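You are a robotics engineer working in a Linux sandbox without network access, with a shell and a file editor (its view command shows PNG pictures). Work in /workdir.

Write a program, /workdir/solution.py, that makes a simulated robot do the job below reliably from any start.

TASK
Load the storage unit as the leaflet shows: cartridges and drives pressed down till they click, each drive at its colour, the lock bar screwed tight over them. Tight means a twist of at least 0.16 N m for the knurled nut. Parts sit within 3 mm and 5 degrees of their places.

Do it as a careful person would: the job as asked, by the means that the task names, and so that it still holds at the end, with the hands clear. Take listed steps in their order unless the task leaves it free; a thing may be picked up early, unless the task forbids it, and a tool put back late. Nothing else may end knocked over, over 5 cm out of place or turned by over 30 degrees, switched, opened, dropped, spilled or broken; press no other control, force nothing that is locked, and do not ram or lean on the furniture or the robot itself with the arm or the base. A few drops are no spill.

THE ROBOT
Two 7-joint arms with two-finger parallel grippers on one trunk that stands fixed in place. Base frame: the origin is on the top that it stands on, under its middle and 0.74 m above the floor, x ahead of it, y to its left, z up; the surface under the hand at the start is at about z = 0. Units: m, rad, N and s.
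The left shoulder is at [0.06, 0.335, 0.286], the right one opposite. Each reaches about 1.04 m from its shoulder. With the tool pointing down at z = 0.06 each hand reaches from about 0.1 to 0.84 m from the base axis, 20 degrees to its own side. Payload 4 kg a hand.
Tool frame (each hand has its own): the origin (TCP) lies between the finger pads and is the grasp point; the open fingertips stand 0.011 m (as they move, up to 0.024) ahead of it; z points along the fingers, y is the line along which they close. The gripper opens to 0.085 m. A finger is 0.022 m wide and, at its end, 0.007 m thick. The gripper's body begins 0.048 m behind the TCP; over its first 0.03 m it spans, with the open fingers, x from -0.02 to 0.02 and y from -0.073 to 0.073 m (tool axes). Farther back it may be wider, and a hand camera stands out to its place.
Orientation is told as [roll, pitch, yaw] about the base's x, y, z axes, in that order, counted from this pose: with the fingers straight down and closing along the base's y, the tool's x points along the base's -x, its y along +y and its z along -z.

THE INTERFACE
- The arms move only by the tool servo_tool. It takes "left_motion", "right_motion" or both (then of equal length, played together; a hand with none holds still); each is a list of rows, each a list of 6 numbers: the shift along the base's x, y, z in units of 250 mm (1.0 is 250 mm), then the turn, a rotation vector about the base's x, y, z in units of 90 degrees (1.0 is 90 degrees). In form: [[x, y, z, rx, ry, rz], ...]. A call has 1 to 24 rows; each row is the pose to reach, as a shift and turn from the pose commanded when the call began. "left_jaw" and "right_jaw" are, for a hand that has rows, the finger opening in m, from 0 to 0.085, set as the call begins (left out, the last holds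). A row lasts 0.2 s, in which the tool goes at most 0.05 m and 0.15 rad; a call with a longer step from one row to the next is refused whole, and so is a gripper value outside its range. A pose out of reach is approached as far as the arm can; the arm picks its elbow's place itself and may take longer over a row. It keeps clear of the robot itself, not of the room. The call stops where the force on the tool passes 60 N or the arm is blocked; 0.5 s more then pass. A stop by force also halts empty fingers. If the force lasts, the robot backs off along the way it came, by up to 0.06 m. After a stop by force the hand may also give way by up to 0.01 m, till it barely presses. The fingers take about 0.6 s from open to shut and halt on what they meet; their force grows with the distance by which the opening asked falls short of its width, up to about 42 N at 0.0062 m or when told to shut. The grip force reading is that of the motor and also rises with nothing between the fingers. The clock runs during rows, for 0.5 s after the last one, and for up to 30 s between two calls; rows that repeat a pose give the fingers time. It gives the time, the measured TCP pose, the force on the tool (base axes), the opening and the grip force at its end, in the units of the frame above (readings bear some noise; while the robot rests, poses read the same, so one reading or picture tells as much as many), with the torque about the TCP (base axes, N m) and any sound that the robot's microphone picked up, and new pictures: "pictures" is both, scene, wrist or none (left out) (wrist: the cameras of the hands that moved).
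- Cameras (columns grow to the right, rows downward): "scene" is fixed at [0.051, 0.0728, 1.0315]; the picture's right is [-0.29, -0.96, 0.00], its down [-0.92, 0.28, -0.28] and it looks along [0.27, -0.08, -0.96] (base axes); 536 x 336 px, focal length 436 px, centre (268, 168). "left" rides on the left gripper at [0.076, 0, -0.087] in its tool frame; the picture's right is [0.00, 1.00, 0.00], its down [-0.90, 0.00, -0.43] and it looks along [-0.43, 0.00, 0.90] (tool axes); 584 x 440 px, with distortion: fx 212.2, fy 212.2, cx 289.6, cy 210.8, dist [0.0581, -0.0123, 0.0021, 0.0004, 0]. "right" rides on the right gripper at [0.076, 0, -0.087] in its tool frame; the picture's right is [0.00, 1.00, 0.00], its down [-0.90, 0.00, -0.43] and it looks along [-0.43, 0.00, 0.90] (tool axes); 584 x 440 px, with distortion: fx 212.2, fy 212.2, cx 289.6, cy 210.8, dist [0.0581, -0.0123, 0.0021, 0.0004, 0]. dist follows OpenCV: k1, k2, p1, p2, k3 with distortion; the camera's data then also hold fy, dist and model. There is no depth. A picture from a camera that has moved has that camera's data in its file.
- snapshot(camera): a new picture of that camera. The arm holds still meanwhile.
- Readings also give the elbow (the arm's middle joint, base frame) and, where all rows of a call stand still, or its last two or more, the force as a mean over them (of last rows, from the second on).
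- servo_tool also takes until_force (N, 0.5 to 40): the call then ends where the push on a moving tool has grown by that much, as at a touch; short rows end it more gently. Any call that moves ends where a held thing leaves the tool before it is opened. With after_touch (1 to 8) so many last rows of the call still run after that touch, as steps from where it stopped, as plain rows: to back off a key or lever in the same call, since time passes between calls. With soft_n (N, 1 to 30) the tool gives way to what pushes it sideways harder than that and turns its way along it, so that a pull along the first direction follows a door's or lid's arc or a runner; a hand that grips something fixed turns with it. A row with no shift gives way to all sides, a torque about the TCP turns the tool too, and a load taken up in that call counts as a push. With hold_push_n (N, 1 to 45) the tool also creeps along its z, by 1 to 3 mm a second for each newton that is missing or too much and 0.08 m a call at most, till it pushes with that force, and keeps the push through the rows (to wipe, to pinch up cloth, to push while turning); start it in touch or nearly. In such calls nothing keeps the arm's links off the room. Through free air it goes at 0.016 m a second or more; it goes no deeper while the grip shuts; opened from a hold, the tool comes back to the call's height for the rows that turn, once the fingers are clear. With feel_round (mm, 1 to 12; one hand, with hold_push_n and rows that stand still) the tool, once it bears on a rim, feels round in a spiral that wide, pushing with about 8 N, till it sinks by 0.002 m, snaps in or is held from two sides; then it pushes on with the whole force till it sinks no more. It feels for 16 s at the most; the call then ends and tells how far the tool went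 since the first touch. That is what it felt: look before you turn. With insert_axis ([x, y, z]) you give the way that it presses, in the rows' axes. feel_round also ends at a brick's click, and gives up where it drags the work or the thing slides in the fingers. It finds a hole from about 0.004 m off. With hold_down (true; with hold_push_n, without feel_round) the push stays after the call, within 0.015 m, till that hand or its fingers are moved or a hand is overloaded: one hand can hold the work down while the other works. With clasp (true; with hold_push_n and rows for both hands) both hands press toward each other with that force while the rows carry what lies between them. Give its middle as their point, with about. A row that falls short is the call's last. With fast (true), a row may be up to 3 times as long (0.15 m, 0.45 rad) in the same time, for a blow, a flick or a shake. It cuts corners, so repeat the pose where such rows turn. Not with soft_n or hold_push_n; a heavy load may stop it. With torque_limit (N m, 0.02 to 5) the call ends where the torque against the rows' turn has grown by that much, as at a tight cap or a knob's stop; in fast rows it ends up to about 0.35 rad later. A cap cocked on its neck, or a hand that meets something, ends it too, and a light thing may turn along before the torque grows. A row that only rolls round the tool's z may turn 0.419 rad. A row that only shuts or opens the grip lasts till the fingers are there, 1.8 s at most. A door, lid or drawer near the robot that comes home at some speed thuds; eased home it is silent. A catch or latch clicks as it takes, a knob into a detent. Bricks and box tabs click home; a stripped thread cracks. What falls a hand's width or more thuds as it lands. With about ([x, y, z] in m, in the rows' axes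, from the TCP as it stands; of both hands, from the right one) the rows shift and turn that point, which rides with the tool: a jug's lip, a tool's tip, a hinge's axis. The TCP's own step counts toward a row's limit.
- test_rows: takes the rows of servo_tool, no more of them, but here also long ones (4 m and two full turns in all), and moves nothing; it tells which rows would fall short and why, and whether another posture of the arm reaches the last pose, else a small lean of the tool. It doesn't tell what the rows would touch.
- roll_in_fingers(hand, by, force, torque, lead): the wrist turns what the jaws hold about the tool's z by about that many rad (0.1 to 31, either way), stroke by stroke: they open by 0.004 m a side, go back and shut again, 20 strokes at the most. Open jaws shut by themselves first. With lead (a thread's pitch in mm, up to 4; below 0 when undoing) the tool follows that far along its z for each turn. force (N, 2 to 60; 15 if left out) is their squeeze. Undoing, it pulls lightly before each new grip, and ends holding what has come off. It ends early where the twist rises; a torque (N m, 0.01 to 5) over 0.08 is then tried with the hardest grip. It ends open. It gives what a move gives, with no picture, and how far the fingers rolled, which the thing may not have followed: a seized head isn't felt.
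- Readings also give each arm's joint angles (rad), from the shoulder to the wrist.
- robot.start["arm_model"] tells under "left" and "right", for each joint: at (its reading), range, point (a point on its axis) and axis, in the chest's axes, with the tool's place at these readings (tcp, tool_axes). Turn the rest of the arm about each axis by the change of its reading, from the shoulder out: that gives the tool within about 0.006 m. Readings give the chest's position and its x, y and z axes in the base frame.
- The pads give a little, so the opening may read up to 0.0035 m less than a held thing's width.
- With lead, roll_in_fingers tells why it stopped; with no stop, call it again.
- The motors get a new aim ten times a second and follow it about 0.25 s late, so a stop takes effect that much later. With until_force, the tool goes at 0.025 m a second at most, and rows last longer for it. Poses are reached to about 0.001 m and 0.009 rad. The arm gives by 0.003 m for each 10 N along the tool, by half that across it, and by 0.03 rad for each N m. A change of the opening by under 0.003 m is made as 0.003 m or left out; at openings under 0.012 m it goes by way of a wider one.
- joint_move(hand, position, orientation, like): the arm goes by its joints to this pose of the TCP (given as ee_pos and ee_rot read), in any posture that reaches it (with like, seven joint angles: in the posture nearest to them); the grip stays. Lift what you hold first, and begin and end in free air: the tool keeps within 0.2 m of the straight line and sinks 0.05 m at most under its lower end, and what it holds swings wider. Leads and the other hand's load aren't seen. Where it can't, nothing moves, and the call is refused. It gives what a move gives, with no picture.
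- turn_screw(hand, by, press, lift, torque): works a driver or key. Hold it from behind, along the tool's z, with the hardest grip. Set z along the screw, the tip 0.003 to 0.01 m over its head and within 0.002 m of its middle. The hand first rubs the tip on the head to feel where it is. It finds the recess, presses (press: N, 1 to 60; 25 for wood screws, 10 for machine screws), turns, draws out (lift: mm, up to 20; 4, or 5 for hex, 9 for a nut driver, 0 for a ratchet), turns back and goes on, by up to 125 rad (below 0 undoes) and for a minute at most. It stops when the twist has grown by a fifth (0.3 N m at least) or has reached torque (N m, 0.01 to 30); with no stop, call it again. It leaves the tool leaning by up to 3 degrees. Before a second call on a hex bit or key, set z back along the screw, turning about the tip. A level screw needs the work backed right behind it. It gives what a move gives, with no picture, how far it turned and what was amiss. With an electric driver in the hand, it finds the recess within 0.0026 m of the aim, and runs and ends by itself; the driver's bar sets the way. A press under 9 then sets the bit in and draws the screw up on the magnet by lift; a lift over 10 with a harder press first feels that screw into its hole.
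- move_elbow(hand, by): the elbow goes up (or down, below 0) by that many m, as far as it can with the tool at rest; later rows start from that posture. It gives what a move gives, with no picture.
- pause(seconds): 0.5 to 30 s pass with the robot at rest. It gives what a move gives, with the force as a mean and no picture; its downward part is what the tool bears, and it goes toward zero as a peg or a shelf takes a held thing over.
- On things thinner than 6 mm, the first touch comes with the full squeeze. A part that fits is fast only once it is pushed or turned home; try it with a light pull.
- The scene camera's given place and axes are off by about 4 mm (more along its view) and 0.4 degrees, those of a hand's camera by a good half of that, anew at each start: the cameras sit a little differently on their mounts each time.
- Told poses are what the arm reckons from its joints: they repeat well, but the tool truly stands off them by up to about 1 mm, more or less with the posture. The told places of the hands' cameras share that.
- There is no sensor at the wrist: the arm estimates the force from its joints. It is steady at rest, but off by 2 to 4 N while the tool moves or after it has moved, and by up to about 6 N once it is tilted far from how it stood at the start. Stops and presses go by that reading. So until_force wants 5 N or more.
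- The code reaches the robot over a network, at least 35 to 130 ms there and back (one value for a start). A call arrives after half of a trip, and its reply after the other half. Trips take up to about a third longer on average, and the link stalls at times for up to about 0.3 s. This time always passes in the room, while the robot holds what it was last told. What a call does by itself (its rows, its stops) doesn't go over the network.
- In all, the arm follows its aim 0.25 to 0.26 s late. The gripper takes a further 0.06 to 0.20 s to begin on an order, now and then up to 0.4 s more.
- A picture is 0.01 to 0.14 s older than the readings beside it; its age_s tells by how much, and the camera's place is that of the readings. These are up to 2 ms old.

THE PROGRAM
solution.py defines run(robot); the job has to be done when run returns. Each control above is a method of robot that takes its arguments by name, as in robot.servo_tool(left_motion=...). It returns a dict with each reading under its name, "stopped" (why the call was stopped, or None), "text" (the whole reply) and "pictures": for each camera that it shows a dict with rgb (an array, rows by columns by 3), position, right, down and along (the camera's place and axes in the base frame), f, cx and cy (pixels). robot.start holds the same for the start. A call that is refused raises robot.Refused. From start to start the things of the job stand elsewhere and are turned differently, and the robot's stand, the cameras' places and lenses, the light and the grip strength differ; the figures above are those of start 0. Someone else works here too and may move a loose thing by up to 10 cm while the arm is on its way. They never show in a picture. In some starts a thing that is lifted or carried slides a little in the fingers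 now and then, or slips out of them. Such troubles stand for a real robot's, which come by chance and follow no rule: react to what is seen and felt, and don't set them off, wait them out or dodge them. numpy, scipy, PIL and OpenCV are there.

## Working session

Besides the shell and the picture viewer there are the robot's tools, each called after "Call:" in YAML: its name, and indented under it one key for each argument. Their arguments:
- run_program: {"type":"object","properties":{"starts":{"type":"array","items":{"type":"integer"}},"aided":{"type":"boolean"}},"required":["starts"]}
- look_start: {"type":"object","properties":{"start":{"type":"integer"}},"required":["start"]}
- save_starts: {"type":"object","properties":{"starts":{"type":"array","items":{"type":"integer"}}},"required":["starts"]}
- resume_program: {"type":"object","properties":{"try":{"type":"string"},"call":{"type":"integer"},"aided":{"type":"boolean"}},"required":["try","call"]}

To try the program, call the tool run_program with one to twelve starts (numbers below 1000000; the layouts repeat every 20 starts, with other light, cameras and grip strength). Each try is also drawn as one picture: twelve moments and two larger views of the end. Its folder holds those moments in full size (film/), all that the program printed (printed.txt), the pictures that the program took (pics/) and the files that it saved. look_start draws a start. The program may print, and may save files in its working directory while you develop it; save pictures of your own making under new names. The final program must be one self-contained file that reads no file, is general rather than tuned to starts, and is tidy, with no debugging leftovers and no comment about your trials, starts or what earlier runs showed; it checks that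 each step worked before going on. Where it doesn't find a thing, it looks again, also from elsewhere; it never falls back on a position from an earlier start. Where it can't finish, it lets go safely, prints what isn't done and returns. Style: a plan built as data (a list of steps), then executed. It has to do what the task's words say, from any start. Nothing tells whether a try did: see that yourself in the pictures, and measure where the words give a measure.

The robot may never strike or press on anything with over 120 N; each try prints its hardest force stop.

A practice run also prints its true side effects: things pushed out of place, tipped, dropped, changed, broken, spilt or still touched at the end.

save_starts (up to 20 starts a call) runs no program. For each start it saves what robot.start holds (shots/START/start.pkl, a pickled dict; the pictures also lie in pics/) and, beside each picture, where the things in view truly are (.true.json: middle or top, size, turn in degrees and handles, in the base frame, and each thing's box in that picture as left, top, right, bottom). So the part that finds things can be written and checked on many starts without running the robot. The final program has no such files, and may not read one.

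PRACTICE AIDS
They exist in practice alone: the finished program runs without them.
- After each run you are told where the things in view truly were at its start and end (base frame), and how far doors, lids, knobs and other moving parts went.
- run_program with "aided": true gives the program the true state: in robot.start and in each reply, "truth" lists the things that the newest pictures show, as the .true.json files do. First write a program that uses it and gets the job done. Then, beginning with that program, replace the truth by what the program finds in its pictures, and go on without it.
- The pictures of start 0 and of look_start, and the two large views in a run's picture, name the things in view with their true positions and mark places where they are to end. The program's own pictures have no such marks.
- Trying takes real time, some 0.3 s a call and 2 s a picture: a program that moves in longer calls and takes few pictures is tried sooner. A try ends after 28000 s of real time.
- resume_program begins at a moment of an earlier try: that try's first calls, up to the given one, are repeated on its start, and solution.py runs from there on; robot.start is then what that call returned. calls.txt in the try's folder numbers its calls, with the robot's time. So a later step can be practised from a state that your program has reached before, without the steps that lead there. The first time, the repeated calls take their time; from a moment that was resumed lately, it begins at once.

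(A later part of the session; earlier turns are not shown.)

```bash
cd /workdir && cat src/d_arm.py src/e_grips.py src/f_bench.py
```

```text
# ---------------------------------------------------------------- arms

TRAVEL = 0.30               # a height at which an empty hand is clear of everything on the table
JOINT_MARGINS = np.array([0.5, 0.2, 0.5, 0.04, 0.4, 0.08, 0.2])
LINK_RADIUS = 0.06


def raised(T, height=TRAVEL):
    return shifted(T, max(0, height - T[2, 3]) * EZ)


class Joints:
    """An arm's kinematics, to tell beforehand from which posture it can follow a path."""

    def __init__(self, start, side):
        model = start["arm_model"][side]
        self.chest = pose(start["chest position"], np.transpose(start["chest axes"]))
        self.at, self.points, self.axes = (np.array(model[key]) for key in ("at", "point", "axis"))
        self.low, self.high = np.transpose(model["range"])
        self.home = pose(model["tcp"], Rotation.from_matrix(np.transpose(model["tool_axes"])).as_matrix())
        self.shoulder = apply(self.chest, self.points[1])
        self.wrist = apply(inverse(self.home), self.points[5])
        bends = (self.high[3] - JOINT_MARGINS[3], self.low[3] + 0.3)
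        self.span = [np.linalg.norm(self.forward(np.eye(7)[3] * bend)[2][5] - self.shoulder) for bend in bends]

    def spans(self, tool):
        """Tells whether the wrist is neither too near to the shoulder nor too far from it."""
        return self.span[0] < np.linalg.norm(apply(tool, self.wrist) - self.shoulder) < self.span[1]

    def forward(self, q):
        """The tool's pose, its Jacobian and the joints' places."""
        R, p = self.chest[:3, :3], self.chest[:3, 3]
        points, axes = np.zeros((2, 7, 3))
        for i in range(7):
            points[i], axes[i] = R @ self.points[i] + p, R @ self.axes[i]
            R = R @ rotation(self.axes[i] * (q[i] - self.at[i]))
            p = points[i] - R @ self.points[i]
        tool = pose(p, R) @ self.home
        return tool, np.hstack([np.cross(axes, tool[:3, 3] - points), axes]).T, points

    def solve(self, target, q, rounds):
        """Joint angles near q that reach a pose, and the joints' places; None if there are none."""
        for _ in range(rounds):
            tool, J, points = self.forward(q)
            error = np.r_[target[:3, 3] - tool[:3, 3], rotation_between(tool, target)]
            if np.abs(error).max() < 0.004:
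                return q, points
            step = J.T @ np.linalg.solve(J @ J.T + 1e-4 * np.eye(6), error)
            q = q + step / max(1, np.abs(step).max() / 0.4)
        return None, None

    def spare(self, path, q, room):
        """How far the joints stay from their limits along a path; below 0 if the arm can't follow it."""
        least, links = 0.3, []
        for T in path:
            q, points = self.solve(T, q, 6)
            least = -1 if q is None else min(least, (np.minimum(q - self.low, self.high - q) - JOINT_MARGINS).min())
            if least < 0:
                return least
            links.append(points[3:])
        return least if clearance(np.vstack(links), np.eye(4), room, 0.1)[0] > LINK_RADIUS else -1

    def posture(self, poses, room):
        """The joint angles for the first pose from which the others are reached best, or None."""
        path, inward = poses[:1] + path_through(poses, 0.05, 0.2), self.axes[0, 2]
        x, y, _ = poses[0][:3, 3] - self.shoulder
        bearing, yaw = inward * np.arctan2(y, x), inward * np.radians(heading(poses[0] @ pose(axes=DOWN)))
        best, most = None, 0
        for swivel in (0, 0.6, -0.6, 1.2, -1.2):
            seed = np.array([bearing + 0.6 * swivel, 0.4, 0.8 * swivel, 1.7, 0, 1.1, np.pi - bearing + yaw])
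            q, _ = self.solve(poses[0], seed, 40)
            if q is not None:
                q = (q + np.pi) % (2 * np.pi) - np.pi
                spare = self.spare(path, q, room)
                if spare > most:
                    best, most = q, spare
                if most > 0.15:
                    break
        return best


class Arm:
    """One arm with its gripper and camera."""

    def __init__(self, robot, side):
        self.robot, self.side, self.sign = robot, side, 1 if side == "left" else -1
        self.joints = Joints(robot.start, side)
        self.rest = tool_down((0.38, self.sign * 0.40, 0.36), self.sign * 60)
        self.sounds = ""
        self.note(robot.start)
        self.camera = Camera(robot.start["pictures"][side], self.tool)

    def note(self, reply):
        axes = Rotation.from_euler("xyz", reply[self.side + "_ee_rot"]).as_matrix()
        self.tool = pose(reply[self.side + "_ee_pos"], axes @ DOWN)
        self.angles = np.array(reply[self.side + "_joint angles"])
        self.gap = min(reply[self.side + "_finger_gap"], FULL_OPENING)
        self.sounds += str(reply.get("heard", ""))
        return reply

    def call(self, control, **arguments):
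        try:
            return self.note(control(**arguments))
        except self.robot.Refused as refusal:
            raise Trouble(f"the robot refused: {refusal}") from refusal

    def rows(self, poses):
        steps = [np.r_[(T[:3, 3] - self.tool[:3, 3]) / 0.25, rotation_between(self.tool, T) / (np.pi / 2)] for T in poses]
        return {self.side + "_motion": np.array(steps).tolist()}

    def servo(self, poses, jaw=None, **options):
        if jaw is not None:
            options[self.side + "_jaw"] = float(np.clip(jaw, 0, FULL_OPENING))
        return self.call(self.robot.servo_tool, **self.rows(poses), **options)

    def move(self, target, step, **options):
        """Goes straight to a pose. Tells whether something stopped the hand on the way."""
        path = path_through([self.tool, target], step, 3.2 * step)
        return any(self.servo(path[i:i + 20], **options)["stopped"] for i in range(0, len(path), 20))

    def go(self, target, step=0.04, jaw=None):
        for _ in range(2):
            if self.move(target, step, jaw=jaw):
                break
            distance, degrees = apart(self.tool, target)
            if distance < 5 * MM and degrees < 4:
                return
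        raise Trouble(f"the {self.side} hand was stopped on its way")

    def settle(self, target, jaw=None):
        """Goes to a nearby pose as exactly as the arm can."""
        for _ in range(3):
            self.go(target, 0.02, jaw)
            distance, degrees = apart(self.tool, target)
            if distance < 0.4 * MM and degrees < 0.3:
                return

    def touch(self, target, force):
        """Goes slowly till the push has grown by `force`. Tells whether it has."""
        return self.move(target, 5 * MM, until_force=force)

    def jaw(self, opening):
        self.servo([self.tool], opening)

    def look(self, jaw=None):
        reply = self.servo([self.tool], jaw, pictures="wrist")
        return View(self.camera, reply["pictures"][self.side]["rgb"], self.tool, self.gap)

    def rise(self):
        """Lifts the hand to the travel height. If it sticks, the wrist's joints are turned off their ends."""
        for margin in (0, 0, 0.5, 0.9):
            if self.tool[2, 3] > TRAVEL - 5 * MM:
                return
            eased = np.r_[self.angles[:4], np.clip(self.angles, self.joints.low + margin, self.joints.high - margin)[4:]]
            change = rotation_between(self.joints.forward(self.angles)[0], self.joints.forward(eased)[0])
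            self.move(raised(twisted(self.tool, np.r_[0, 0, 0, change], self.tool[:3, 3])), 0.04)
        if self.tool[2, 3] < TRAVEL - 0.04:
            raise Trouble(f"the {self.side} hand can't rise")

    def can_follow(self, poses):
        return self.side + " hand would fall short" not in self.robot.test_rows(**self.rows(poses))

    def swing_to(self, poses, posture):
        """Goes by the joints to the first pose. Tells whether the robot agrees that it can follow the others."""
        self.rise()
        orientation = Rotation.from_matrix(poses[0][:3, :3] @ DOWN).as_euler("xyz")
        try:
            reply = self.note(self.robot.joint_move(hand=self.side, position=poses[0][:3, 3].tolist(),
                                                    orientation=orientation.tolist(), like=posture.tolist()))
            return not reply["stopped"] and self.can_follow(poses)
        except self.robot.Refused as refusal:
            log('refused', refusal)
            return False

    def park(self, room):
        if apart(self.tool, self.rest)[0] > 0.02 and not self.swing_to([self.rest], self.joints.posture([self.rest], room)):
            self.go(self.rest)
# ---------------------------------------------------------------- grips

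Grip = namedtuple("Grip", "tool width opening merit kind")    # the tool's pose is in the part's frame
PAD = np.array([(x, 0, -z) for x in range(-10, 11, 2) for z in range(1, 38, 2)]) * MM
FIRM_AREA = 400 * MM * MM
LEAST_ROOM = 1.5 * MM
MOST_LEAN = 62              # of the tool, degrees


def with_room(grips, T, things):
    """The grips that fit between the things when their part is at T; more room adds to their merit."""
    fitting = []
    for (opening, width), group in itertools.groupby(sorted(grips, key=lambda g: (g.opening, g.width)),
                                                     key=lambda g: (g.opening, g.width)):
        group = list(group)
        rooms = clearance(gripper_points(opening, width), T @ np.array([g.tool for g in group]), things, 6 * MM)
        fitting += [g._replace(merit=g.merit + 0.3 * min(room / (3 * MM), 1) + 0.1 * room / (6 * MM))
                    for g, room in zip(group, rooms) if room > LEAST_ROOM]
    return sorted(fitting, key=lambda g: -g.merit)


def grips_on(shape, T, straight):
    """Grips from above on a part at T. Straight ones lie along the part's own middle line."""
    grips = []
    for index, (frame, size, bonus) in enumerate(shape.pinches):
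        width, (half_side, _, half_height) = size[1], size / 2
        if abs((T @ frame)[2, 1]) > 0.6 or (straight and frame[2, 2] < 0.9):
            continue
        for pitch in [0] if straight else range(-165, 181, 15):
            axes = turn(EY, pitch) @ DOWN
            tilt = 180 - lean(T @ frame @ pose(axes=axes))
            if tilt > MOST_LEAN or (T @ frame)[2, :3] @ axes[:, 0] < -0.3 and not straight:
                continue
            sides = [0] if straight else np.linspace(-half_side, half_side, 5 + 2 * int(half_side / (12 * MM)))
            heights = np.arange(-half_height - 2 * MM, half_height, 1 * MM if straight else min(4 * MM, half_height / 3))
            for side, height in itertools.product(sides, heights):
                pad = apply(pose((side, 0, height), axes), PAD)
                touching = pad[(np.abs(pad) <= size / 2).all(1)]
                area = len(touching) * 4 * MM * MM
                if area < 0.3 * min(FIRM_AREA, size[0] * size[2]):
                    continue
                lever = T[:3, :3] @ (apply(frame, touching.mean(0)) - shape.middle)
                merit = bonus + np.sqrt(min(area / FIRM_AREA, 1)) - np.linalg.norm(lever * (6, 6, 2)) - tilt / 400
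                tool = frame @ pose((side, 0, height), axes) @ pose(-fingertip(width) * EZ)
                for spare in (14 * MM, 8 * MM):
                    grips.append(Grip(tool, width, min(width + spare, FULL_OPENING), merit, (index, pitch)))
    return with_room(grips, np.eye(4), [(shape, np.eye(4))])
# ---------------------------------------------------------------- the bench

LOOK_HEIGHT = 0.22
CASE_SLACK = np.array([8 * MM, 8 * MM, 0.3 * MM, 1e-5, 1e-5, 0.15])
ALONG_Z = np.array([0.3 * MM, 0.3 * MM, 8 * MM, 0.005, 0.005, 0.002])
ZONES = [(0, -0.25), (0, 0.25), (-0.14, 0), (0.1, 0), (0, -0.5), (0, 0.48), (-0.16, -0.22), (-0.16, 0.22)]


def facing(point, yaw, height=LOOK_HEIGHT):
    """The pose, fingers down, from which the hand's camera has a point in the middle of its picture."""
    ahead = 0.475 * (height + 0.087 - point[2]) - 0.076
    return tool_down(np.r_[point[:2], height] - turn(EZ, yaw) @ (ahead, 0, 0), yaw)


class Bench:
    """What is known to stand where, and the looking that keeps that knowledge true."""

    def __init__(self, robot):
        self.arms = [Arm(robot, "right"), Arm(robot, "left")]
        self.fixed = {"table": np.eye(4), "trunk": np.eye(4)}
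        self.case = None
        self.loose = {}     # poses in the base frame
        self.fitted = {}    # poses in the case's frame
        self.lost = {}      # where a part that has gone missing was last

    def things(self, *but):
        poses = {**self.fixed, "case": self.case, **self.loose, **{n: self.case @ T for n, T in self.fitted.items()}}
        return [(SHAPES[name], T) for name, T in poses.items() if name not in but and T is not None]

    def room(self):
        return [(SHAPES[name], T) for name, T in self.fixed.items() if name in ("walls", "leaflet", "table")]

    def middle(self, name):
        return apply(self.loose[name], SHAPES[name].middle)

    def nearest_arms(self, point):
        return sorted(self.arms, key=lambda arm: np.linalg.norm(arm.joints.shoulder - point))

    def enter(self, arm, poses):
        """Brings a hand to the first of some poses so that it can follow the others. Tells whether it could."""
        posture = arm.joints.posture(poses, self.room())
        if posture is None:
            return False
        for other in self.arms:
            if other is not arm:
                other.park(self.room())
        return arm.swing_to(poses, posture)

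    def look_from(self, arm, poses):
        """Pictures from those of the poses that are free and in reach."""
        views = []
        for T in poses:
            free = clearance(gripper_points(FULL_OPENING, 0), T, self.things())[0] >= 0.01
            if free and self.enter(arm, [raised(T), T]):
                arm.go(T, jaw=FULL_OPENING)
                views.append(arm.look())
        return views

    def look_around(self, point, arms=None):
        """Pictures of a place from three sides."""
        for arm in arms or self.nearest_arms(point):
            views = self.look_from(arm, [facing(point, arm.sign * yaw) for yaw in (0, 90, 175)])
            if len(views) > 1:
                return views
        return []

    # the case

    def find_case(self, arm):
        """Looks for the case from high up. Gives the picture that shows it."""
        for y in (-0.05, -0.2, 0.1):
            for view in self.look_from(arm, [facing(np.array([0.45, y, 0]), 0, 0.31)]):
                case, support = find_case([view])
                log('find_case', case[:3, 3], heading(case), support)
                if support > LEAST_SUPPORT:
                    self.case = pose(case[:3, 3] * (1, 1, 0), case[:3, :3])
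                    return view
        raise Trouble("the case can't be found")

    def look_at_case(self, arms=None):
        return self.look_around(apply(self.case, CASE_TOP * EZ), arms)

    def survey_case(self):
        """Finds the case and the board, and measures each hand's camera on the case. Gives the pictures."""
        seen = []
        for arm in self.arms:
            first = self.find_case(arm)
            self.place_board(seen + [first])
            views = self.look_at_case([arm])
            self.case, support = calibrate(views + [first], self.case, [])
            log('calibrated', arm.side, self.case[:3, 3], heading(self.case), support, len(views), arm.camera.mount[:3, 3])
            if support < 0.7 or not views:
                raise Trouble(f"the {arm.side} hand's pictures of the case don't agree")
            seen += views
        self.place_board(seen)
        return seen

    def place_board(self, views):
        starts = [pose(self.case[:3, 3] * (1, 1, 0) + x * EX) for x in np.arange(-0.1, 0.101, 0.02)]
        board, support = max((fit(views, SHAPES["board"], T, [(SHAPES["case"], self.case)], RESTING, reaches=(8, 5, 3, 2))
                              for T in starts), key=lambda f: f[1])
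        log('board', board[:3, 3], heading(board), support)
        self.fixed.update(board=board, nests=board, walls=board, leaflet=board @ LEAFLET_ON_BOARD)

    def bay_colours(self):
        """Reads the labels on the case's front."""
        for arm, ahead in itertools.product(self.arms, (-0.04, -0.06)):
            for view in self.look_from(arm, [self.case @ tool_down((ahead, 0, 0.2), 0)]):
                self.track_case([view])
                order = read_labels(view, self.case, self.things())
                if order:
                    return order
        raise Trouble("the colours of the bays can't be read")

    def track_case(self, views):
        """Fits the case anew, together with the parts in it, since it stands loose on the board."""
        whole = SHAPES["case"].joined([(SHAPES[name], T[:3, 3]) for name, T in self.fitted.items()])
        things = self.things("case", *self.fitted)
        case, support = fit(views, whole, self.case, things, CASE_SLACK)
        if support < 0.68:
            case, support = fit_case(views, whole, self.case, things, CASE_SLACK)
        log('case', (case[:3, 3] - self.case[:3, 3]) * 1e3, case[2, 3] * 1e3, heading(case), support)
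        if support < LEAST_SUPPORT:
            raise Trouble("the case isn't where it was")
        self.case = case

    def regain_case(self):
        """Fresh pictures of the case, which is searched for if it has been moved."""
        try:
            views = self.look_at_case()
            self.track_case(views)
        except Trouble:
            self.find_case(self.arms[0])
            views = self.look_at_case()
            self.track_case(views)
        return views

    def height_in_place(self, name, place, views):
        """How far above its place in the case a part stands; None if it isn't there."""
        shape, things, goal = SHAPES[name], self.things(name), self.case @ place
        T, support = max((fit(views, shape, shifted(goal, lift * MM * EZ), things, ALONG_Z, reaches=(3, 2, 1.5, 1.5))
                          for lift in (0, 5, 10, 15)), key=lambda f: f[1])
        log('in place', name, (T[:3, 3] - goal[:3, 3]) * 1e3, apart(T, goal)[1], support)
        there = support > LEAST_SUPPORT and np.linalg.norm((T - goal)[:2, 3]) < 3 * MM and apart(T, goal)[1] < 8
        return T[2, 3] - goal[2, 3] if there else None

    # the loose parts

    def zones(self):
        return [apply(self.fixed["board"], (x, y, 0)) for x, y in ZONES]

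    def search(self, name, views, point, radius):
        """Searches some pictures for a part around a place. Tells whether it was found."""
        self.loose.pop(name, None)
        self.lost[name] = point
        grid = np.arange(-radius, radius, 7 * MM) + CHANCE.uniform(0, 7 * MM)
        spots = np.stack(np.meshgrid(point[0] + grid, point[1] + grid, [0.0]), -1).reshape(-1, 3)
        spots[:, 2] = floor_under(spots, self.things())
        spots = spots[(spots[:, 2] < 0.16) & (spots[:, 0] > 0)]
        T = search(views, SHAPES[name], self.things(), spots) if views else None
        if T is not None:
            self.loose[name] = T
        log('search', name, None if T is None else (self.middle(name), lean(T)))
        return T is not None

    def survey_parts(self, case_views):
        """Looks for every part where parts of its kind are laid out."""
        right, left, front = self.zones()[:3]
        for point, names in ((right, ("power", "fan", "bar")), (left, DRIVES), (front, ("nut 1", "nut 2"))):
            views = case_views if point is front else self.look_around(point)
            for name in names:
                self.search(name, views, point, 0.4)
            self.refresh(views, names)

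    def look_for(self, name):
        """Looks for a missing part where it was last, and then everywhere else."""
        last = self.lost[name] * (1, 1, 0)
        for point in [last] + sorted(self.zones(), key=lambda zone: np.linalg.norm(zone - last)):
            views = self.look_around(point)
            if self.search(name, views, point, 0.3):
                return self.refresh(views, self.near(point))
        self.lost[name] = last
        raise Trouble(f"the {name} can't be found")

    def near(self, point):
        return [name for name in self.loose if np.linalg.norm((self.middle(name) - point)[:2]) < 0.17]

    def refresh(self, views, names):
        """Fits loose parts anew; one that the last picture of it doesn't bear out is searched for."""
        for name in filter(self.loose.__contains__, names):
            shape, T, things = SHAPES[name], self.loose[name], self.things(name)
            shown = [view for view in views if len(view.edge_points(shape, T, things)[0]) > 0.15 * len(shape.edges)]
            if shown:
                sighting = refine(shown, shape, T, things)
                latest = fit(shown[-1:], shape, sighting.pose, things, FREE / 20, reaches=(2, 1.5))[1]
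                log('refresh', name, len(shown), (apply(sighting.pose, shape.middle) - self.middle(name)) * 1e3, lean(sighting.pose), sighting.support, latest, sighting.flat)
                if min(sighting.support, latest) > LEAST_SUPPORT:
                    self.loose[name] = shape.like(sighting.pose, T)
                else:
                    self.search(name, shown[-1:], self.middle(name), 0.15)

    def free_spots(self, name, point):
        """A few places on the board with much room around them, nearer ones first."""
        grid = np.array(list(itertools.product(np.arange(-0.12, 0.121, 0.02), np.arange(-0.38, 0.381, 0.02), [BOARD_TOP])))
        spots = [pose(spot) for spot in apply(self.fixed["board"], grid)
                 if spot[0] > 0.2 and all(np.linalg.norm((spot - arm.joints.shoulder)[:2]) > 0.29 for arm in self.arms)]
        room = clearance(8 * MM * EZ[None], spots, self.things(name, "table", "board"), 0.085)
        spots, chosen = np.array(spots)[:, :3, 3], []
        for spot in spots[np.argsort(0.08 * np.linalg.norm(spots - point, axis=1) - room)]:
            if len(chosen) < 4 and all(np.linalg.norm(spot - other) > 0.07 for other in chosen):
                chosen.append(spot)
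        return chosen
```

```bash
cd /workdir && cat src/g_moves.py src/h_work.py
```

```text
# ---------------------------------------------------------------- choosing a move

Move = namedtuple("Move", "arm grip goal poses direct")
CARRY_ROOM = 12 * MM
SAG = 15 * MM               # how far a part may slide down in the fingers and still clear everything
UPRIGHT_MERIT = 0.45
CROSSING = 0.22             # how far a hand may go over to the other side
MOST_TURN = 160             # degrees; nearer to a half turn it is unsure which way round the hand would go


def strain(arm, tool):
    """A rough cost of a pose for an arm: 0 in front of its shoulder with the camera toward the other arm."""
    if arm.sign * tool[1, 3] < -CROSSING or not (arm.joints.spans(tool) and arm.joints.spans(raised(tool))):
        return np.inf
    easy = tool_down(arm.joints.shoulder + 0.3 * EX, arm.sign * 90)
    return 0.5 * np.linalg.norm((tool - easy)[:2, 3]) + apart(tool, easy)[1] / 1000


def best_of_each_kind(grips):
    return list({grip.kind: grip for grip in reversed(grips)}.values())


def route(shape, grip, start, end, things):
    """Tool poses that lift a part, carry it as low as is clear and lower it; None if the way is barred."""
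    hand = gripper_points(grip.opening, grip.width)
    upward = (clearance(hand, path_through([raised(T), T], 0.015, 1)[:-1], things).min(initial=0) for T in (start, end))
    if apart(start, end)[1] > MOST_TURN or min(upward) < 0:
        return None
    load = np.vstack([hand, apply(inverse(grip.tool), shape.hull())])
    for height in np.arange(max(start[2, 3], end[2, 3]) + 0.02, 0.42, 0.015):
        lifted, over = raised(start, height), raised(end, height)
        if clearance(load, [lifted] + path_through([lifted, over], 0.012, 0.1), things, 2 * CARRY_ROOM).min() > CARRY_ROOM:
            return [start, shifted(lifted, SAG * EZ), shifted(over, SAG * EZ), end]
    return None


def restings(shape, grips):
    """The ways to put a part down with these grips: merit, grip and pose, but for its yaw. A nut rights itself."""
    for index, group in itertools.groupby(sorted(grips, key=lambda g: g.kind), key=lambda g: g.kind[0]):
        group = list(group)
        for quarter, askew in itertools.product(range(4), (0, 25, -25) if shape.round else (0,)):
            level = turn(EY, 90 * quarter) @ shape.pinches[index][0][:3, :3].T
            T = pose(axes=turn(EY, askew) @ level)
            T = shifted(T, -lowest(shape, T) * EZ)
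            if level[2, 2] > 0.9 or not askew and any(abs(level[2] @ rest[2]) > 0.9 or shape.round for rest in shape.rests):
                steep = [grip for grip in group if 180 - lean(T @ grip.tool) <= MOST_LEAN]
                for grip in best_of_each_kind(with_room(steep, T, [(SHAPES["table"], np.eye(4))])):
                    yield grip.merit + UPRIGHT_MERIT * T[2, 2] - abs(askew) / 250, grip, T


def set_downs(bench, arm, name, grip, resting, spots):
    """Poses in which a part so held can be put on the spots."""
    shape, things = SHAPES[name], bench.things(name)
    for spot in spots:
        goals = [pose(axes=turn(EZ, yaw)) @ resting for yaw in range(0, 360, 30)]
        goals = [shifted(T, spot - apply(T, shape.middle) * (1, 1, 0)) for T in goals]
        strains = np.array([strain(arm, T @ grip.tool) for T in goals])
        goals = np.array(goals)[np.argsort(strains)[:min(7, np.isfinite(strains).sum())]]
        hand_room = clearance(gripper_points(grip.opening, grip.width), goals @ grip.tool, things)
        part_room = clearance(shape.hull(), goals, bench.things(name, "board", "table"))
        yield from goals[(hand_room > LEAST_ROOM) & (part_room > 8 * MM)][:3]


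def direct_ways(bench, name, place, straight):
    """Arm, grip and goal for taking a part to its place in one go, best first."""
    shape, T, things, goal = SHAPES[name], bench.loose[name], bench.things(name), bench.case @ place
    grips = [grip for grip in grips_on(shape, T, straight) if -0.01 < grip.tool[2, 0] < 0.75 and grip.tool[2, 2] < 0]
    grips = best_of_each_kind(with_room(with_room(grips, T, things), goal, things))
    ways = [(strain(arm, T @ grip.tool) + 2 * strain(arm, goal @ flip @ grip.tool) - grip.merit, arm, grip, goal @ flip)
            for arm in bench.arms for grip in grips for flip in shape.flips if flip[2, 2] > 0]
    return [way[1:] for way in sorted(ways, key=lambda w: w[0])[:40] if way[0] < np.inf]


def roundabout_ways(bench, name):
    """Arm, grip and goal for standing a part up, or for bringing it to where it can be taken better."""
    shape, T = SHAPES[name], bench.loose[name]
    spots = bench.free_spots(name, bench.middle(name))
    grips = with_room(grips_on(shape, T, False), T, bench.things(name))
    ways = [(strain(arm, T @ grip.tool) - merit, arm, grip, resting)
            for merit, grip, resting in restings(shape, grips) for arm in bench.arms]
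    for cost, arm, grip, resting in sorted(ways, key=lambda w: w[0])[:80]:
        if cost < np.inf and arm.joints.posture([raised(T @ grip.tool), T @ grip.tool], bench.room()) is not None:
            for goal in set_downs(bench, arm, name, grip, resting, spots):
                yield arm, grip, goal


def moves(bench, name, place):
    """The moves that bring a loose part on, best first."""
    shape = SHAPES[name]
    T = bench.loose[name] = max((bench.loose[name] @ flip for flip in shape.flips), key=lambda F: round(F[2, 2], 3))
    for manner in ("straight", "aslant", "roundabout"):
        direct = manner != "roundabout"
        for arm, grip, goal in direct_ways(bench, name, place, manner == "straight") if direct else roundabout_ways(bench, name):
            poses = route(shape, grip, T @ grip.tool, goal @ grip.tool, bench.things(name))
            if poses:
                yield Move(arm, grip, goal, [raised(poses[1]), *poses, raised(poses[-1])], direct)
# ---------------------------------------------------------------- the work

Step = namedtuple("Step", "part place joint")
Joint = namedtuple("Joint", "entry inside fasten")      # heights of the part's foot where it meets the case, and once it is in
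TOUCH, ENTER, PRESSES = 8, 13, (30, 40)     # N
TWIST = 0.3                                 # N m
RAD_PER_MM = 2 * np.pi / THREAD_PITCH
IN_HAND = np.array([6 * MM, 0.1 * MM, 6 * MM, 0.002, 0.15, 0.002])
ATTEMPTS = 6


class Hands:
    """Takes, carries, fits and fastens the parts."""

    def __init__(self, bench):
        self.bench = bench
        self.arm = None     # the arm at work
        self.part = None    # what it holds
        self.grip = None

    @property
    def held(self):
        return self.arm.tool @ inverse(self.grip.tool)

    def holding(self):
        """Tells whether the fingers still hold their part; if not, it is noted as missing."""
        if self.part and self.arm.gap < self.grip.width - 6 * MM:
            self.bench.lost[self.part] = self.arm.tool[:3, 3]
            self.part = None
        return self.part is not None

    def check_hold(self):
        if not self.holding():
            raise Trouble("it slipped out of the fingers")

    def carry(self, tool, step=0.03):
        try:
            self.arm.go(tool, step)
        finally:
            self.check_hold()

    def approach(self, step):
        """Chooses a move and brings the hand over the part, till fresh pictures bear the move out."""
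        bench, name, shape = self.bench, step.part, SHAPES[step.part]
        for _ in range(4):
            if name not in bench.loose:
                bench.look_for(name)
            move = next((m for m in moves(bench, name, step.place) if bench.enter(m.arm, m.poses)), None)
            if move is None:
                bench.lost[name] = bench.middle(name)
                del bench.loose[name]
                raise Trouble("there is no way to take it as it lies")
            arm, grip, planned = move.arm, move.grip, bench.loose[name]
            log('move', name, arm.side, 'direct' if move.direct else ('via', move.goal[:3, 3], lean(move.goal)), grip.kind, grip.merit, grip.opening, grip.tool[:3, 3] * 1e3, 'lift', move.poses[2][2, 3])
            views = [arm.look(jaw=FULL_OPENING)]
            arm.go(self.hover(name, grip))
            views.append(arm.look())
            bench.refresh(views, bench.near(bench.middle(name)))
            if name in bench.loose and not differ(shape, bench.loose[name], planned, 8 * MM, 10):
                bench.loose[name] = shape.like(bench.loose[name], planned)
                hand = gripper_points(grip.opening, grip.width)
                if clearance(hand, bench.loose[name] @ grip.tool, bench.things(name))[0] > LEAST_ROOM / 2:
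                    return move
        raise Trouble("the pictures of it don't agree")

    def hover(self, name, grip):
        """The pose over a grip in which the open hand is well above the part and its neighbours."""
        tool = self.bench.loose[name] @ grip.tool
        poses = [shifted(tool, lift * EZ) for lift in np.arange(0.03, 0.3, 0.01)]
        room = clearance(gripper_points(FULL_OPENING, grip.width), poses, self.bench.things(), 0.015)
        top = apply(self.bench.loose[name], SHAPES[name].corners())[:, 2].max()
        return next((T for T, r in zip(poses, room) if r > 0.012 and T[2, 3] > top + 0.04), poses[-1])

    def take(self, name, arm, grip):
        tool = self.bench.loose[name] @ grip.tool
        arm.settle(raised(tool, arm.tool[2, 3]), jaw=grip.opening)
        met = arm.touch(tool, TOUCH)
        log('reach', met, (arm.tool[:3, 3] - tool[:3, 3]) * 1e3)
        if met and apart(arm.tool, tool)[0] > 2 * MM:
            raise Trouble("the fingers met something")
        arm.jaw(grip.width - 10 * MM)
        log('gap', arm.gap * 1e3, grip.width * 1e3)
        if not -5 * MM < arm.gap - grip.width < 3 * MM:
            arm.jaw(grip.opening)
            raise Trouble("the fingers didn't close on it")
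        self.arm, self.part, self.grip = arm, name, grip
        del self.bench.loose[name]

    def bring_over(self, goal):
        poses = route(SHAPES[self.part], self.grip, self.arm.tool, goal @ self.grip.tool, self.bench.things())
        if poses is None:
            raise Trouble("its way is barred")
        self.carry(shifted(self.arm.tool, 0.02 * EZ), 0.01)
        self.carry(poses[1])
        self.carry(poses[2])

    def measure_hold(self, view):
        """Fits the held part to a picture, since it may have turned or slid in the fingers."""
        shape, things, axes = SHAPES[self.part], self.bench.things(), self.arm.tool[:3, :3]
        best = fit([view], shape, self.held, things, IN_HAND, axes)
        if best[1] < 0.7:
            slides = itertools.product((-8, 0, 8), (-7, 0, 7, 14), (-0.4, -0.2, 0, 0.2, 0.4))
            pad = apply(self.arm.tool, 8 * MM * EZ)
            starts = [twisted(self.held, np.r_[axes @ (x * MM, 0, z * MM), pitch * axes[:, 1]], pad) for x, z, pitch in slides]
            slid = max((fit([view], shape, T, things, IN_HAND, axes) for T in starts), key=lambda f: f[1])
            best = slid if slid[1] > best[1] + 0.1 else best
        log('hold', self.part, (inverse(self.arm.tool) @ best[0] - inverse(self.grip.tool))[:3, 3] * 1e3, np.degrees(axes.T @ rotation_between(self.held, best[0])), best[1])
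        if best[1] > 0.4:
            self.grip = self.grip._replace(tool=inverse(best[0]) @ self.arm.tool)

    def release(self):
        """Opens the fingers and lifts them off the part."""
        self.part = None
        self.arm.jaw(self.grip.opening)
        self.arm.go(shifted(self.arm.tool, 0.03 * EZ), 0.01)

    def set_down(self, goal):
        name = self.part
        self.bring_over(goal)
        self.measure_hold(self.arm.look())
        self.carry(raised(goal @ self.grip.tool, self.arm.tool[2, 3]))
        self.carry(shifted(goal @ self.grip.tool, 0.015 * EZ))
        self.arm.touch(shifted(goal @ self.grip.tool, -0.01 * EZ), TOUCH - 2)
        self.check_hold()
        log('set down', (self.held[:3, 3] - goal[:3, 3]) * 1e3)
        self.release()
        self.bench.loose[name] = goal

    def aim(self, step, place):
        """Holds the part just over its place, by pictures that show both the part and the case."""
        bench, arm = self.bench, self.arm
        for looks in range(6):
            view = arm.look()
            self.measure_hold(view)
            bench.loose[self.part] = self.held
            try:
                bench.track_case([view])
            finally:
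                del bench.loose[self.part]
            target = raised(bench.case @ place, step.joint.entry + 8 * MM) @ self.grip.tool
            inside = raised(bench.case @ place, step.joint.inside) @ self.grip.tool
            if lean(inside) < 180 - MOST_LEAN or clearance(gripper_points(self.grip.opening, self.grip.width), inside, bench.things())[0] < 0:
                raise Trouble("it has turned too far in the fingers")
            distance, degrees = apart(arm.tool, target)
            log('aim', distance * 1e3, degrees)
            if degrees > 5 or np.linalg.norm((arm.tool - target)[:2, 3]) > 5 * MM:
                self.bring_over(bench.case @ place)
                continue
            self.carry(raised(target, arm.tool[2, 3]))
            arm.settle(target)
            self.check_hold()
            if looks and distance < 1.5 * MM and degrees < 1.5:
                return

    def insert(self, step, goal):
        bench, arm = self.bench, self.arm
        place = inverse(bench.case) @ goal
        self.bring_over(goal)
        for _ in range(3):
            self.aim(step, place)
            over, bottom = arm.tool, shifted(bench.case @ place, -3 * MM * EZ) @ self.grip.tool
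            arm.touch(bottom, ENTER)
            log('lowered', (inverse(bench.case) @ self.held)[:3, 3] * 1e3, arm.sounds)
            if self.holding() and (inverse(bench.case) @ self.held)[2, 3] > step.joint.inside:
                arm.servo([arm.tool] * 3, hold_push_n=10, feel_round=3, insert_axis=[0, 0, -1])
                arm.touch(pose(np.r_[arm.tool[:2, 3], bottom[2, 3]], arm.tool[:3, :3]), TOUCH)
                log('felt', (inverse(bench.case) @ self.held)[:3, 3] * 1e3, arm.sounds)
            self.check_hold()
            if (inverse(bench.case) @ self.held)[2, 3] < step.joint.inside:
                bench.fitted[step.part] = pose((*step.place[:2, 3], (inverse(bench.case) @ self.held)[2, 3]))
                return self.release()
            self.carry(raised(arm.tool, over[2, 3]), 0.01)
        raise Trouble("it doesn't go in")

    def place(self, step):
        """Brings a loose part into its place, by way of a free spot if it can't be taken straight."""
        for _ in range(4):
            move = self.approach(step)
            self.take(step.part, move.arm, move.grip)
            if move.direct:
                return self.insert(step, move.goal)
            self.set_down(move.goal)
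        raise Trouble("it doesn't stay upright")

    def stand_over(self, step, arms):
        """Brings the first of the arms that reaches it over a part in the case, and looks at the case from there."""
        bench, top = self.bench, step.place[:3, 3] + SHAPES[step.part].high[2] * EZ
        for arm in arms:
            work = bench.case @ tool_down(top, arm.sign * 90)
            if bench.enter(arm, [raised(work), work]):
                arm.go(shifted(work, 0.06 * EZ), jaw=FULL_OPENING)
                bench.track_case([arm.look()])
                return arm
        raise Trouble("no hand reaches its place")

    def press(self, step, forces=PRESSES):
        """Presses a part down with the shut fingertips, harder if it hasn't clicked, and feels its height."""
        bench = self.bench
        arm = self.stand_over(step, bench.nearest_arms(apply(bench.case, step.place[:3, 3])))
        above = tool_down((SHAPES[step.part].high[2] + fingertip(0)) * EZ, arm.sign * 90)
        home = bench.case @ step.place @ above
        arm.jaw(0)
        arm.settle(shifted(bench.case @ bench.fitted[step.part] @ above, 8 * MM * EZ))
        for force in forces:
            arm.touch(shifted(home, -0.025 * EZ), force)
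            short = arm.tool[2, 3] - home[2, 3]
            log('pressed', force, short * 1e3, [a.sounds for a in bench.arms])
            arm.go(shifted(arm.tool, 0.02 * EZ))
            if short < 3 * MM and any("snap" in each.sounds for each in bench.arms):
                break
        if abs(short) > 3 * MM:
            raise Trouble("it hasn't gone home")

    def seat(self, step):
        """Makes sure that the bar lies on the posts' shoulders."""
        self.press(step, [ENTER])

    def screw(self, step):
        """Rolls a nut down its stud till the twist is reached and a second try doesn't turn it on."""
        bench, width = self.bench, 2 * SHAPES[step.part].high[0]
        arm = self.stand_over(step, bench.arms)
        work = bench.case @ bench.fitted[step.part] @ tool_down((3 * MM + fingertip(width)) * EZ, arm.sign * 90)
        arm.settle(shifted(work, 0.018 * EZ), jaw=width + 12 * MM)
        if arm.touch(work, TOUCH):
            raise Trouble("the fingers met something")
        to_go, stops = (bench.fitted[step.part] - step.place)[2, 3] / MM * RAD_PER_MM, 0
        while stops < 2 and to_go > 1 - (2 + stops) * RAD_PER_MM:
            by = float(np.clip(to_go + 2 * RAD_PER_MM, 2, 15))
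            reply = arm.call(arm.robot.roll_in_fingers, hand=arm.side, by=by, torque=TWIST, lead=THREAD_PITCH)
            log('roll', by, reply.get("fingers rolled"), reply["stopped"], (arm.tool - work)[:3, 3] * 1e3, reply[arm.side + "_joint angles"], reply[arm.side + "_ft_torque"], arm.sounds)
            to_go -= max(reply["fingers rolled"], 1)
            stops = 0 if "rose to the torque" not in reply["text"] else 1 + stops * (reply["fingers rolled"] < 0.5)
        arm.go(shifted(arm.tool, 0.03 * EZ), 0.01)
        if stops < 2 or to_go > 2 * RAD_PER_MM:
            raise Trouble("it isn't tight on the bar")

    def let_go(self):
        """Puts down whatever is held, on a free spot if it can, and lifts the hands."""
        bench = self.bench
        if self.holding():
            name, arm, shape = self.part, self.arm, SHAPES[self.part]
            resting = max(restings(shape, [self.grip]), key=lambda r: r[0], default=(0, 0, np.eye(4)))[2]
            for goal in set_downs(bench, arm, name, self.grip, resting, bench.free_spots(name, arm.tool[:3, 3])):
                poses = route(shape, self.grip, arm.tool, goal @ self.grip.tool, bench.things())
                if poses and arm.can_follow(poses):
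                    with contextlib.suppress(Trouble):
                        self.set_down(goal)
                    break
        if self.holding():
            self.arm.touch(shifted(self.arm.tool, -self.arm.tool[2, 3] * EZ), TOUCH)
            bench.lost[self.part] = self.arm.tool[:3, 3]
            self.release()
        for arm in bench.arms:
            arm.rise()

    def take_stock(self, step):
        """Looks whether a part is in its place after all, or no longer."""
        bench, views = self.bench, self.bench.regain_case()
        if step.part not in bench.loose:
            bench.fitted.pop(step.part, None)
            bench.lost.setdefault(step.part, apply(bench.case, step.place[:3, 3]))
            height = bench.height_in_place(step.part, step.place, views)
            if height is not None:
                bench.fitted[step.part] = shifted(step.place, height * EZ)

    def withdraw(self):
        """Lets go and parks both hands, as far as that can be done."""
        for action in (self.let_go, *(functools.partial(arm.park, self.bench.room()) for arm in self.bench.arms)):
            try:
                action()
            except Trouble as trouble:
                print(f"withdrawing: {trouble}")

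    def carry_out(self, step):
        """Does one step, looking again and trying again after each trouble. Tells whether it is done."""
        for arm in self.bench.arms:
            arm.sounds = ""
        for attempt in range(ATTEMPTS):
            try:
                if attempt:
                    self.let_go()
                    self.take_stock(step)
                if step.part not in self.bench.fitted:
                    self.place(step)
                step.joint.fasten(self, step)
                self.bench.fitted[step.part] = step.place
                return True
            except Trouble as trouble:
                print(f"{step.part}: {trouble}")
        return False


PLUGGED = Joint(CASE_TOP, CASE_TOP - 0.04, Hands.press)
LAID = Joint(STUD_TOP, SHOULDER + 4 * MM, Hands.seat)
SCREWED = Joint(STUD_TOP, STUD_TOP - 1 * MM, Hands.screw)


def make_plan(bay_colours):
    """The leaflet's steps in their order, with each part's place in the case's frame."""
    plugs = [*CARTRIDGE_BAYS.items(), *zip(bay_colours, DRIVE_BAYS)]
    return [*(Step(name, pose((0, y * MM, SEAT)), PLUGGED) for name, y in plugs),
            Step("bar", pose((0, 0, SHOULDER)), LAID),
            *(Step(f"nut {i}", pose((0, y * MM, SHOULDER + BAR_HEIGHT)), SCREWED) for i, y in enumerate(POSTS, 1))]


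def survey(bench):
    """Finds everything on the table. Gives the colours of the drive bays."""
    for _ in range(3):
        try:
            views = bench.survey_case()
            colours = bench.bay_colours()
            bench.survey_parts(views)
            return colours
        except Trouble as trouble:
            print(f"survey: {trouble}")
    raise Trouble("the case can't be made out")


def amiss(bench, steps):
    """The parts of these steps that a last look doesn't show in their places."""
    views = bench.regain_case()
    heights = [bench.height_in_place(step.part, step.place, views) for step in steps]
    return [step.part for step, height in zip(steps, heights) if height is None or abs(height) > 3 * MM]


def run(robot):
    warnings.filterwarnings("ignore", "Gimbal lock")
    hands = Hands(Bench(robot))
    undone = ["the whole job"]
    try:
        plan = make_plan(survey(hands.bench))
        done = list(itertools.takewhile(hands.carry_out, plan))
        undone = [step.part for step in plan[len(done):]]
        hands.let_go()
        undone = amiss(hands.bench, plan[:len(done)]) + undone
    except Trouble as trouble:
        print(f"stopped: {trouble}")
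    hands.withdraw()
    print("Not done: " + ", ".join(undone) if undone else "Done: every part is in its place, latched and screwed tight.")
```

```bash
cd /workdir && cat dev/hooks.py dev/rv.py dev/load.py tmp/t13.py; ls runs
```

```text
import pickle, time, os
_S = {'t': 0, 'n': 0, 'bench': None, 'calls': 0, 'c0': time.process_time()}
def _fmt(v):
    if isinstance(v, (float, np.floating)): return f'{v:.3f}' if abs(v) < 1 else f'{v:.1f}'
    if isinstance(v, (np.ndarray, list, tuple)): return '[' + ' '.join(_fmt(x) for x in v) + ']'
    return str(v)
_F = open('log.txt', 'w')
def log(*a):
    _F.write(f"{_S['t']:.0f}s c{_S['calls']} p{_S['n']} " + ' '.join(_fmt(x) for x in a) + '\n'); _F.flush()
_print = print
def print(*a):
    log('PRINT', *a); _print(f"{_S['t']:.0f}s", *a)
_note = Arm.note
def note(self, reply):
    _S['t'] = reply['t']; _S['calls'] += 1
    st = reply.get('stopped'); _S['truth'] = reply.get('truth')
    if st and 'as much as was asked' not in str(st) and 'rose to the torque' not in str(st): log('STOP', st)
    for k in reply:
        if 'reach' in k: log('SHORT', k, reply[k])
    if reply.get('heard') and reply['heard'] != 'snap': log('HEARD', reply['heard'])
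    return _note(self, reply)
Arm.note = note
_init = Bench.__init__
def init(self, robot):
    _init(self, robot); _S['bench'] = self
Bench.__init__ = init
_hinit = Hands.__init__
def hinit(self, bench):
    _hinit(self, bench); _S['hands'] = self
Hands.__init__ = hinit
_look = Arm.look
def look(self, *a, **k):
    v = _look(self, *a, **k); b = _S['bench']; h = _S['hands']; _S['n'] += 1
    pickle.dump(dict(side=self.side, rgb=v.rgb.astype(np.uint8), tool=v.tool, gap=v.opening, camera={k: x for k, x in vars(self.camera).items() if k != 'rays'},
                     fixed=b.fixed, case=b.case, loose=b.loose, fitted=b.fitted, part=h.part, grip=h.grip and tuple(h.grip), t=_S['t'], truth=_S['truth']), open(f"v{_S['n']:03d}.pkl", 'wb'))
    return v
Arm.look = look
_cf = Arm.can_follow
def can_follow(self, poses):
    r = self.robot.test_rows(**self.rows(poses)); ok = self.side + " hand would fall short" not in r
    if not ok: log('TEST', r['text'])
    return ok
Arm.can_follow = can_follow
_run = run
def run(robot):
    try: _run(robot)
    finally: log('cpu', time.process_time() - _S['c0'])
def log(*a): pass
exec(open('/workdir/dev/load.py').read())
def rv(run,n):
    d=pickle.load(open(glob.glob(f'/workdir/runs/{run}*/v{n:03d}.pkl')[0],'rb'))
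    c=d['camera']; pic=dict(position=[0,0,0],right=EX,down=EY,along=EZ,f=c['focal'][0],fy=c['focal'][1],cx=c['centre'][0]+.5,cy=c['centre'][1]+.5,dist=c['dist'],rgb=d['rgb'])
    cam=Camera(pic,np.eye(4)); cam.mount=c['mount']
    v=View(cam,d['rgb'],d['tool'],d['gap']); b=Bench.__new__(Bench); b.fixed,b.case,b.loose,b.fitted,b.lost=d['fixed'],d['case'],d['loose'],d['fitted'],{}
    v.bench=b; v.part=d['part']; v.grip=d['grip'] and Grip(*d['grip']); v.truth=d.get('truth'); v.t=d['t']
    v.held=v.part and v.tool@inverse(v.grip.tool)
    return v
def show(v,sc=2,gamma=0.75,crop=None,extra=None,only=False):
    th=v.bench.things(); items=[(SHAPES[v.part],v.held)] if v.part else []
    if extra is not None: items=extra
    im=overlay(v,items+([] if only else [t for t in th if len(t[0].edges)]),th+items,sc,gamma)[::-1,::-1]
    if crop: x0,y0,x1,y1=crop; im=im[y0*sc:y1*sc,x0*sc:x1*sc]
    return np.ascontiguousarray(im)
def sheet(ims,cols,path='/workdir/tmp/a.png'):
    h=max(i.shape[0] for i in ims); w=max(i.shape[1] for i in ims); ims=[np.pad(i,((0,h-i.shape[0]),(0,w-i.shape[1]),(0,0))) for i in ims]
    ims+=[ims[0]*0]*(-len(ims)%cols); cv2.imwrite(path,np.vstack([np.hstack(ims[i:i+cols]) for i in range(0,len(ims),cols)]))
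import pickle,glob,time,sys,os
for f in sorted(glob.glob('/workdir/src/[a-z]_*.py')): exec(compile(open(f).read(),f,'exec'))
np.set_printoptions(precision=3,suppress=True,linewidth=200)
def load(path):
    P=pickle.load(open(path,'rb')); cams={}; V={}
    for p in P:
        tool=pose(*p['tool'])
        if p['side'] not in cams: cams[p['side']]=Camera(p,tool)
        v=View(cams[p['side']],p['rgb'],tool,min(p['gap'],0.085)); v.truth=p.get('truth'); V[p['side'][0]+p['name']]=v
    return V
def truth(V):
    T={}
    for v in V.values():
        t=v.truth['things'] if isinstance(v.truth,dict) else v.truth
        for n in t: T[(n['name'],tuple(np.round(np.array(n['centre'])/0.02)) if 'nut' in n['name'] else 0)]=n
    return list(T.values())
def overlay(view,items,things=[],sc=2,gamma=0.8):
    im=cv2.resize((255*(np.clip(view.rgb[...,::-1],0,255)/255.)**gamma).astype(np.uint8),None,fx=sc,fy=sc,interpolation=cv2.INTER_CUBIC)
    for shape,T in items:
        pts,_=view.edge_points(shape,T,[t for t in things if t[0] is not shape])
        for a in view.project(pts): cv2.circle(im,tuple(((a+0.5)*sc-0.5).round().astype(int).tolist()),1,(255,0,255),-1)
    return im[::-1,::-1]
def calibrated(s):
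    V=load(f'runs/008_start{s}/P.pkl'); cal=pickle.load(open('tmp/cal.pkl','rb'))
    for h in 'rl': V[h+'A'].camera.mount=cal[s,h][0]
    case=cal[s,'r'][1]; board=pose(case[:3,3])
    things=[(SHAPES['table'],np.eye(4)),(SHAPES['trunk'],np.eye(4)),(SHAPES['board'],board),(SHAPES['nests'],board),(SHAPES['walls'],board),(SHAPES['leaflet'],board@LEAFLET_ON_BOARD),(SHAPES['case'],case)]
    return V,case,things
STARTS=(20,21,22,23,25,26,28,32,33,34,35,36)
def wire(view,things,sc=2,gamma=0.7,col=(255,0,255),im=None):
    if im is None: im=cv2.resize((255*(np.clip(view.rgb[...,::-1],0,255)/255.)**gamma).astype(np.uint8),None,fx=sc,fy=sc,interpolation=cv2.INTER_CUBIC)
    for shape,T in things:
        for low,high,_ in shape.solids:
            c=np.array(list(itertools.product(*zip(low,high))))
            for i,j in itertools.combinations(range(8),2):
                if (c[i]!=c[j]).sum()==1:
                    p=apply(T,np.linspace(c[i],c[j],20)); loc=apply(inverse(view.eye),p); p=p[(loc[:,2]>0.01)&(np.abs(loc[:,:2]).max(1)<1.7*loc[:,2])]
                    if len(p)>1: cv2.polylines(im,[((view.project(p)+0.5)*sc-0.5).round().astype(np.int32)],False,col,1)
    return im
def topdown(view,z=0.0,x=(-0.1,1.0),y=(-1.0,1.0),res=0.0025):
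    X,Y=np.meshgrid(np.arange(x[1],x[0],-res),np.arange(y[1],y[0],-res),indexing='ij')
    P=np.stack([X,Y,X*0+z],-1); loc=apply(inverse(view.eye),P); px=view.camera.project(loc)
    ok=(loc[...,2]>0.01)&(np.abs(loc[...,:2]).max(-1)<1.6*loc[...,2])&(px>0).all(-1)&(px<view.camera.size).all(-1)
    return (np.clip(view.sample(px),0,255)[...,::-1]*ok[...,None]).astype(np.uint8)
def log(*a): pass
exec(open('dev/load.py').read())
ref=pickle.load(open('tmp/ref.pkl','rb'))
class R: pass
for s in (map(int,sys.argv[1].split(',')) if len(sys.argv)>1 else STARTS):
    V,case,things=calibrated(s); r=R(); r.start=pickle.load(open(f'shots/{s-20}/start.pkl','rb'))
    b=Bench(r); b.case=case; board=pose(case[:3,3]*(1,1,0)); b.fixed.update(board=board, nests=board, walls=board, leaflet=board @ LEAFLET_ON_BOARD)
    b.loose={n:T for (k,n),T in ref.items() if k==s}
    for step in make_plan(DRIVES):
        line=f'{s} {step.part}'
        for i in range(4):
            t0=time.time(); n=0; m=None
            for m_ in moves(b,step.part,step.place):
                n+=1
                if m_.arm.joints.posture(m_.poses,b.room()) is not None: m=m_; break
            if m is None: line+=f' NONE({n}) {time.time()-t0:.1f}s'; break
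            T=b.loose[step.part]
            line+=f' | {m.arm.side[0]} n{n} {m.grip.kind} m{m.grip.merit:.2f} tilt{180-lean(T@m.grip.tool):.0f}/{180-lean(m.goal@m.grip.tool):.0f} yaw{heading(T@m.grip.tool@pose(axes=DOWN)):.0f}/{heading(m.goal@m.grip.tool@pose(axes=DOWN)):.0f} h{m.poses[2][2,3]:.2f} {time.time()-t0:.1f}s'
            if m.direct: break
            line+=f' to {((m.goal[:2,3]-case[:2,3])*1e3).round()} lean{lean(m.goal):.0f}'
            b.loose[step.part]=m.goal
        b.loose.pop(step.part); b.fitted[step.part]=step.place
        print(line,flush=True)
002_start0
003_start9
004_start9
005_start9
006_start9
007_start9
008_start20
008_start21
008_start22
008_start23
008_start25
008_start26
008_start28
008_start32
008_start33
008_start34
008_start35
008_start36
009_start9
010_start23
011_start20
011_start25
011_start28
011_start32
012_start41
012_start42
012_start44
012_start46
012_start47
012_start49
012_start50
012_start51
012_start52
012_start57
012_start58
012_start59
```

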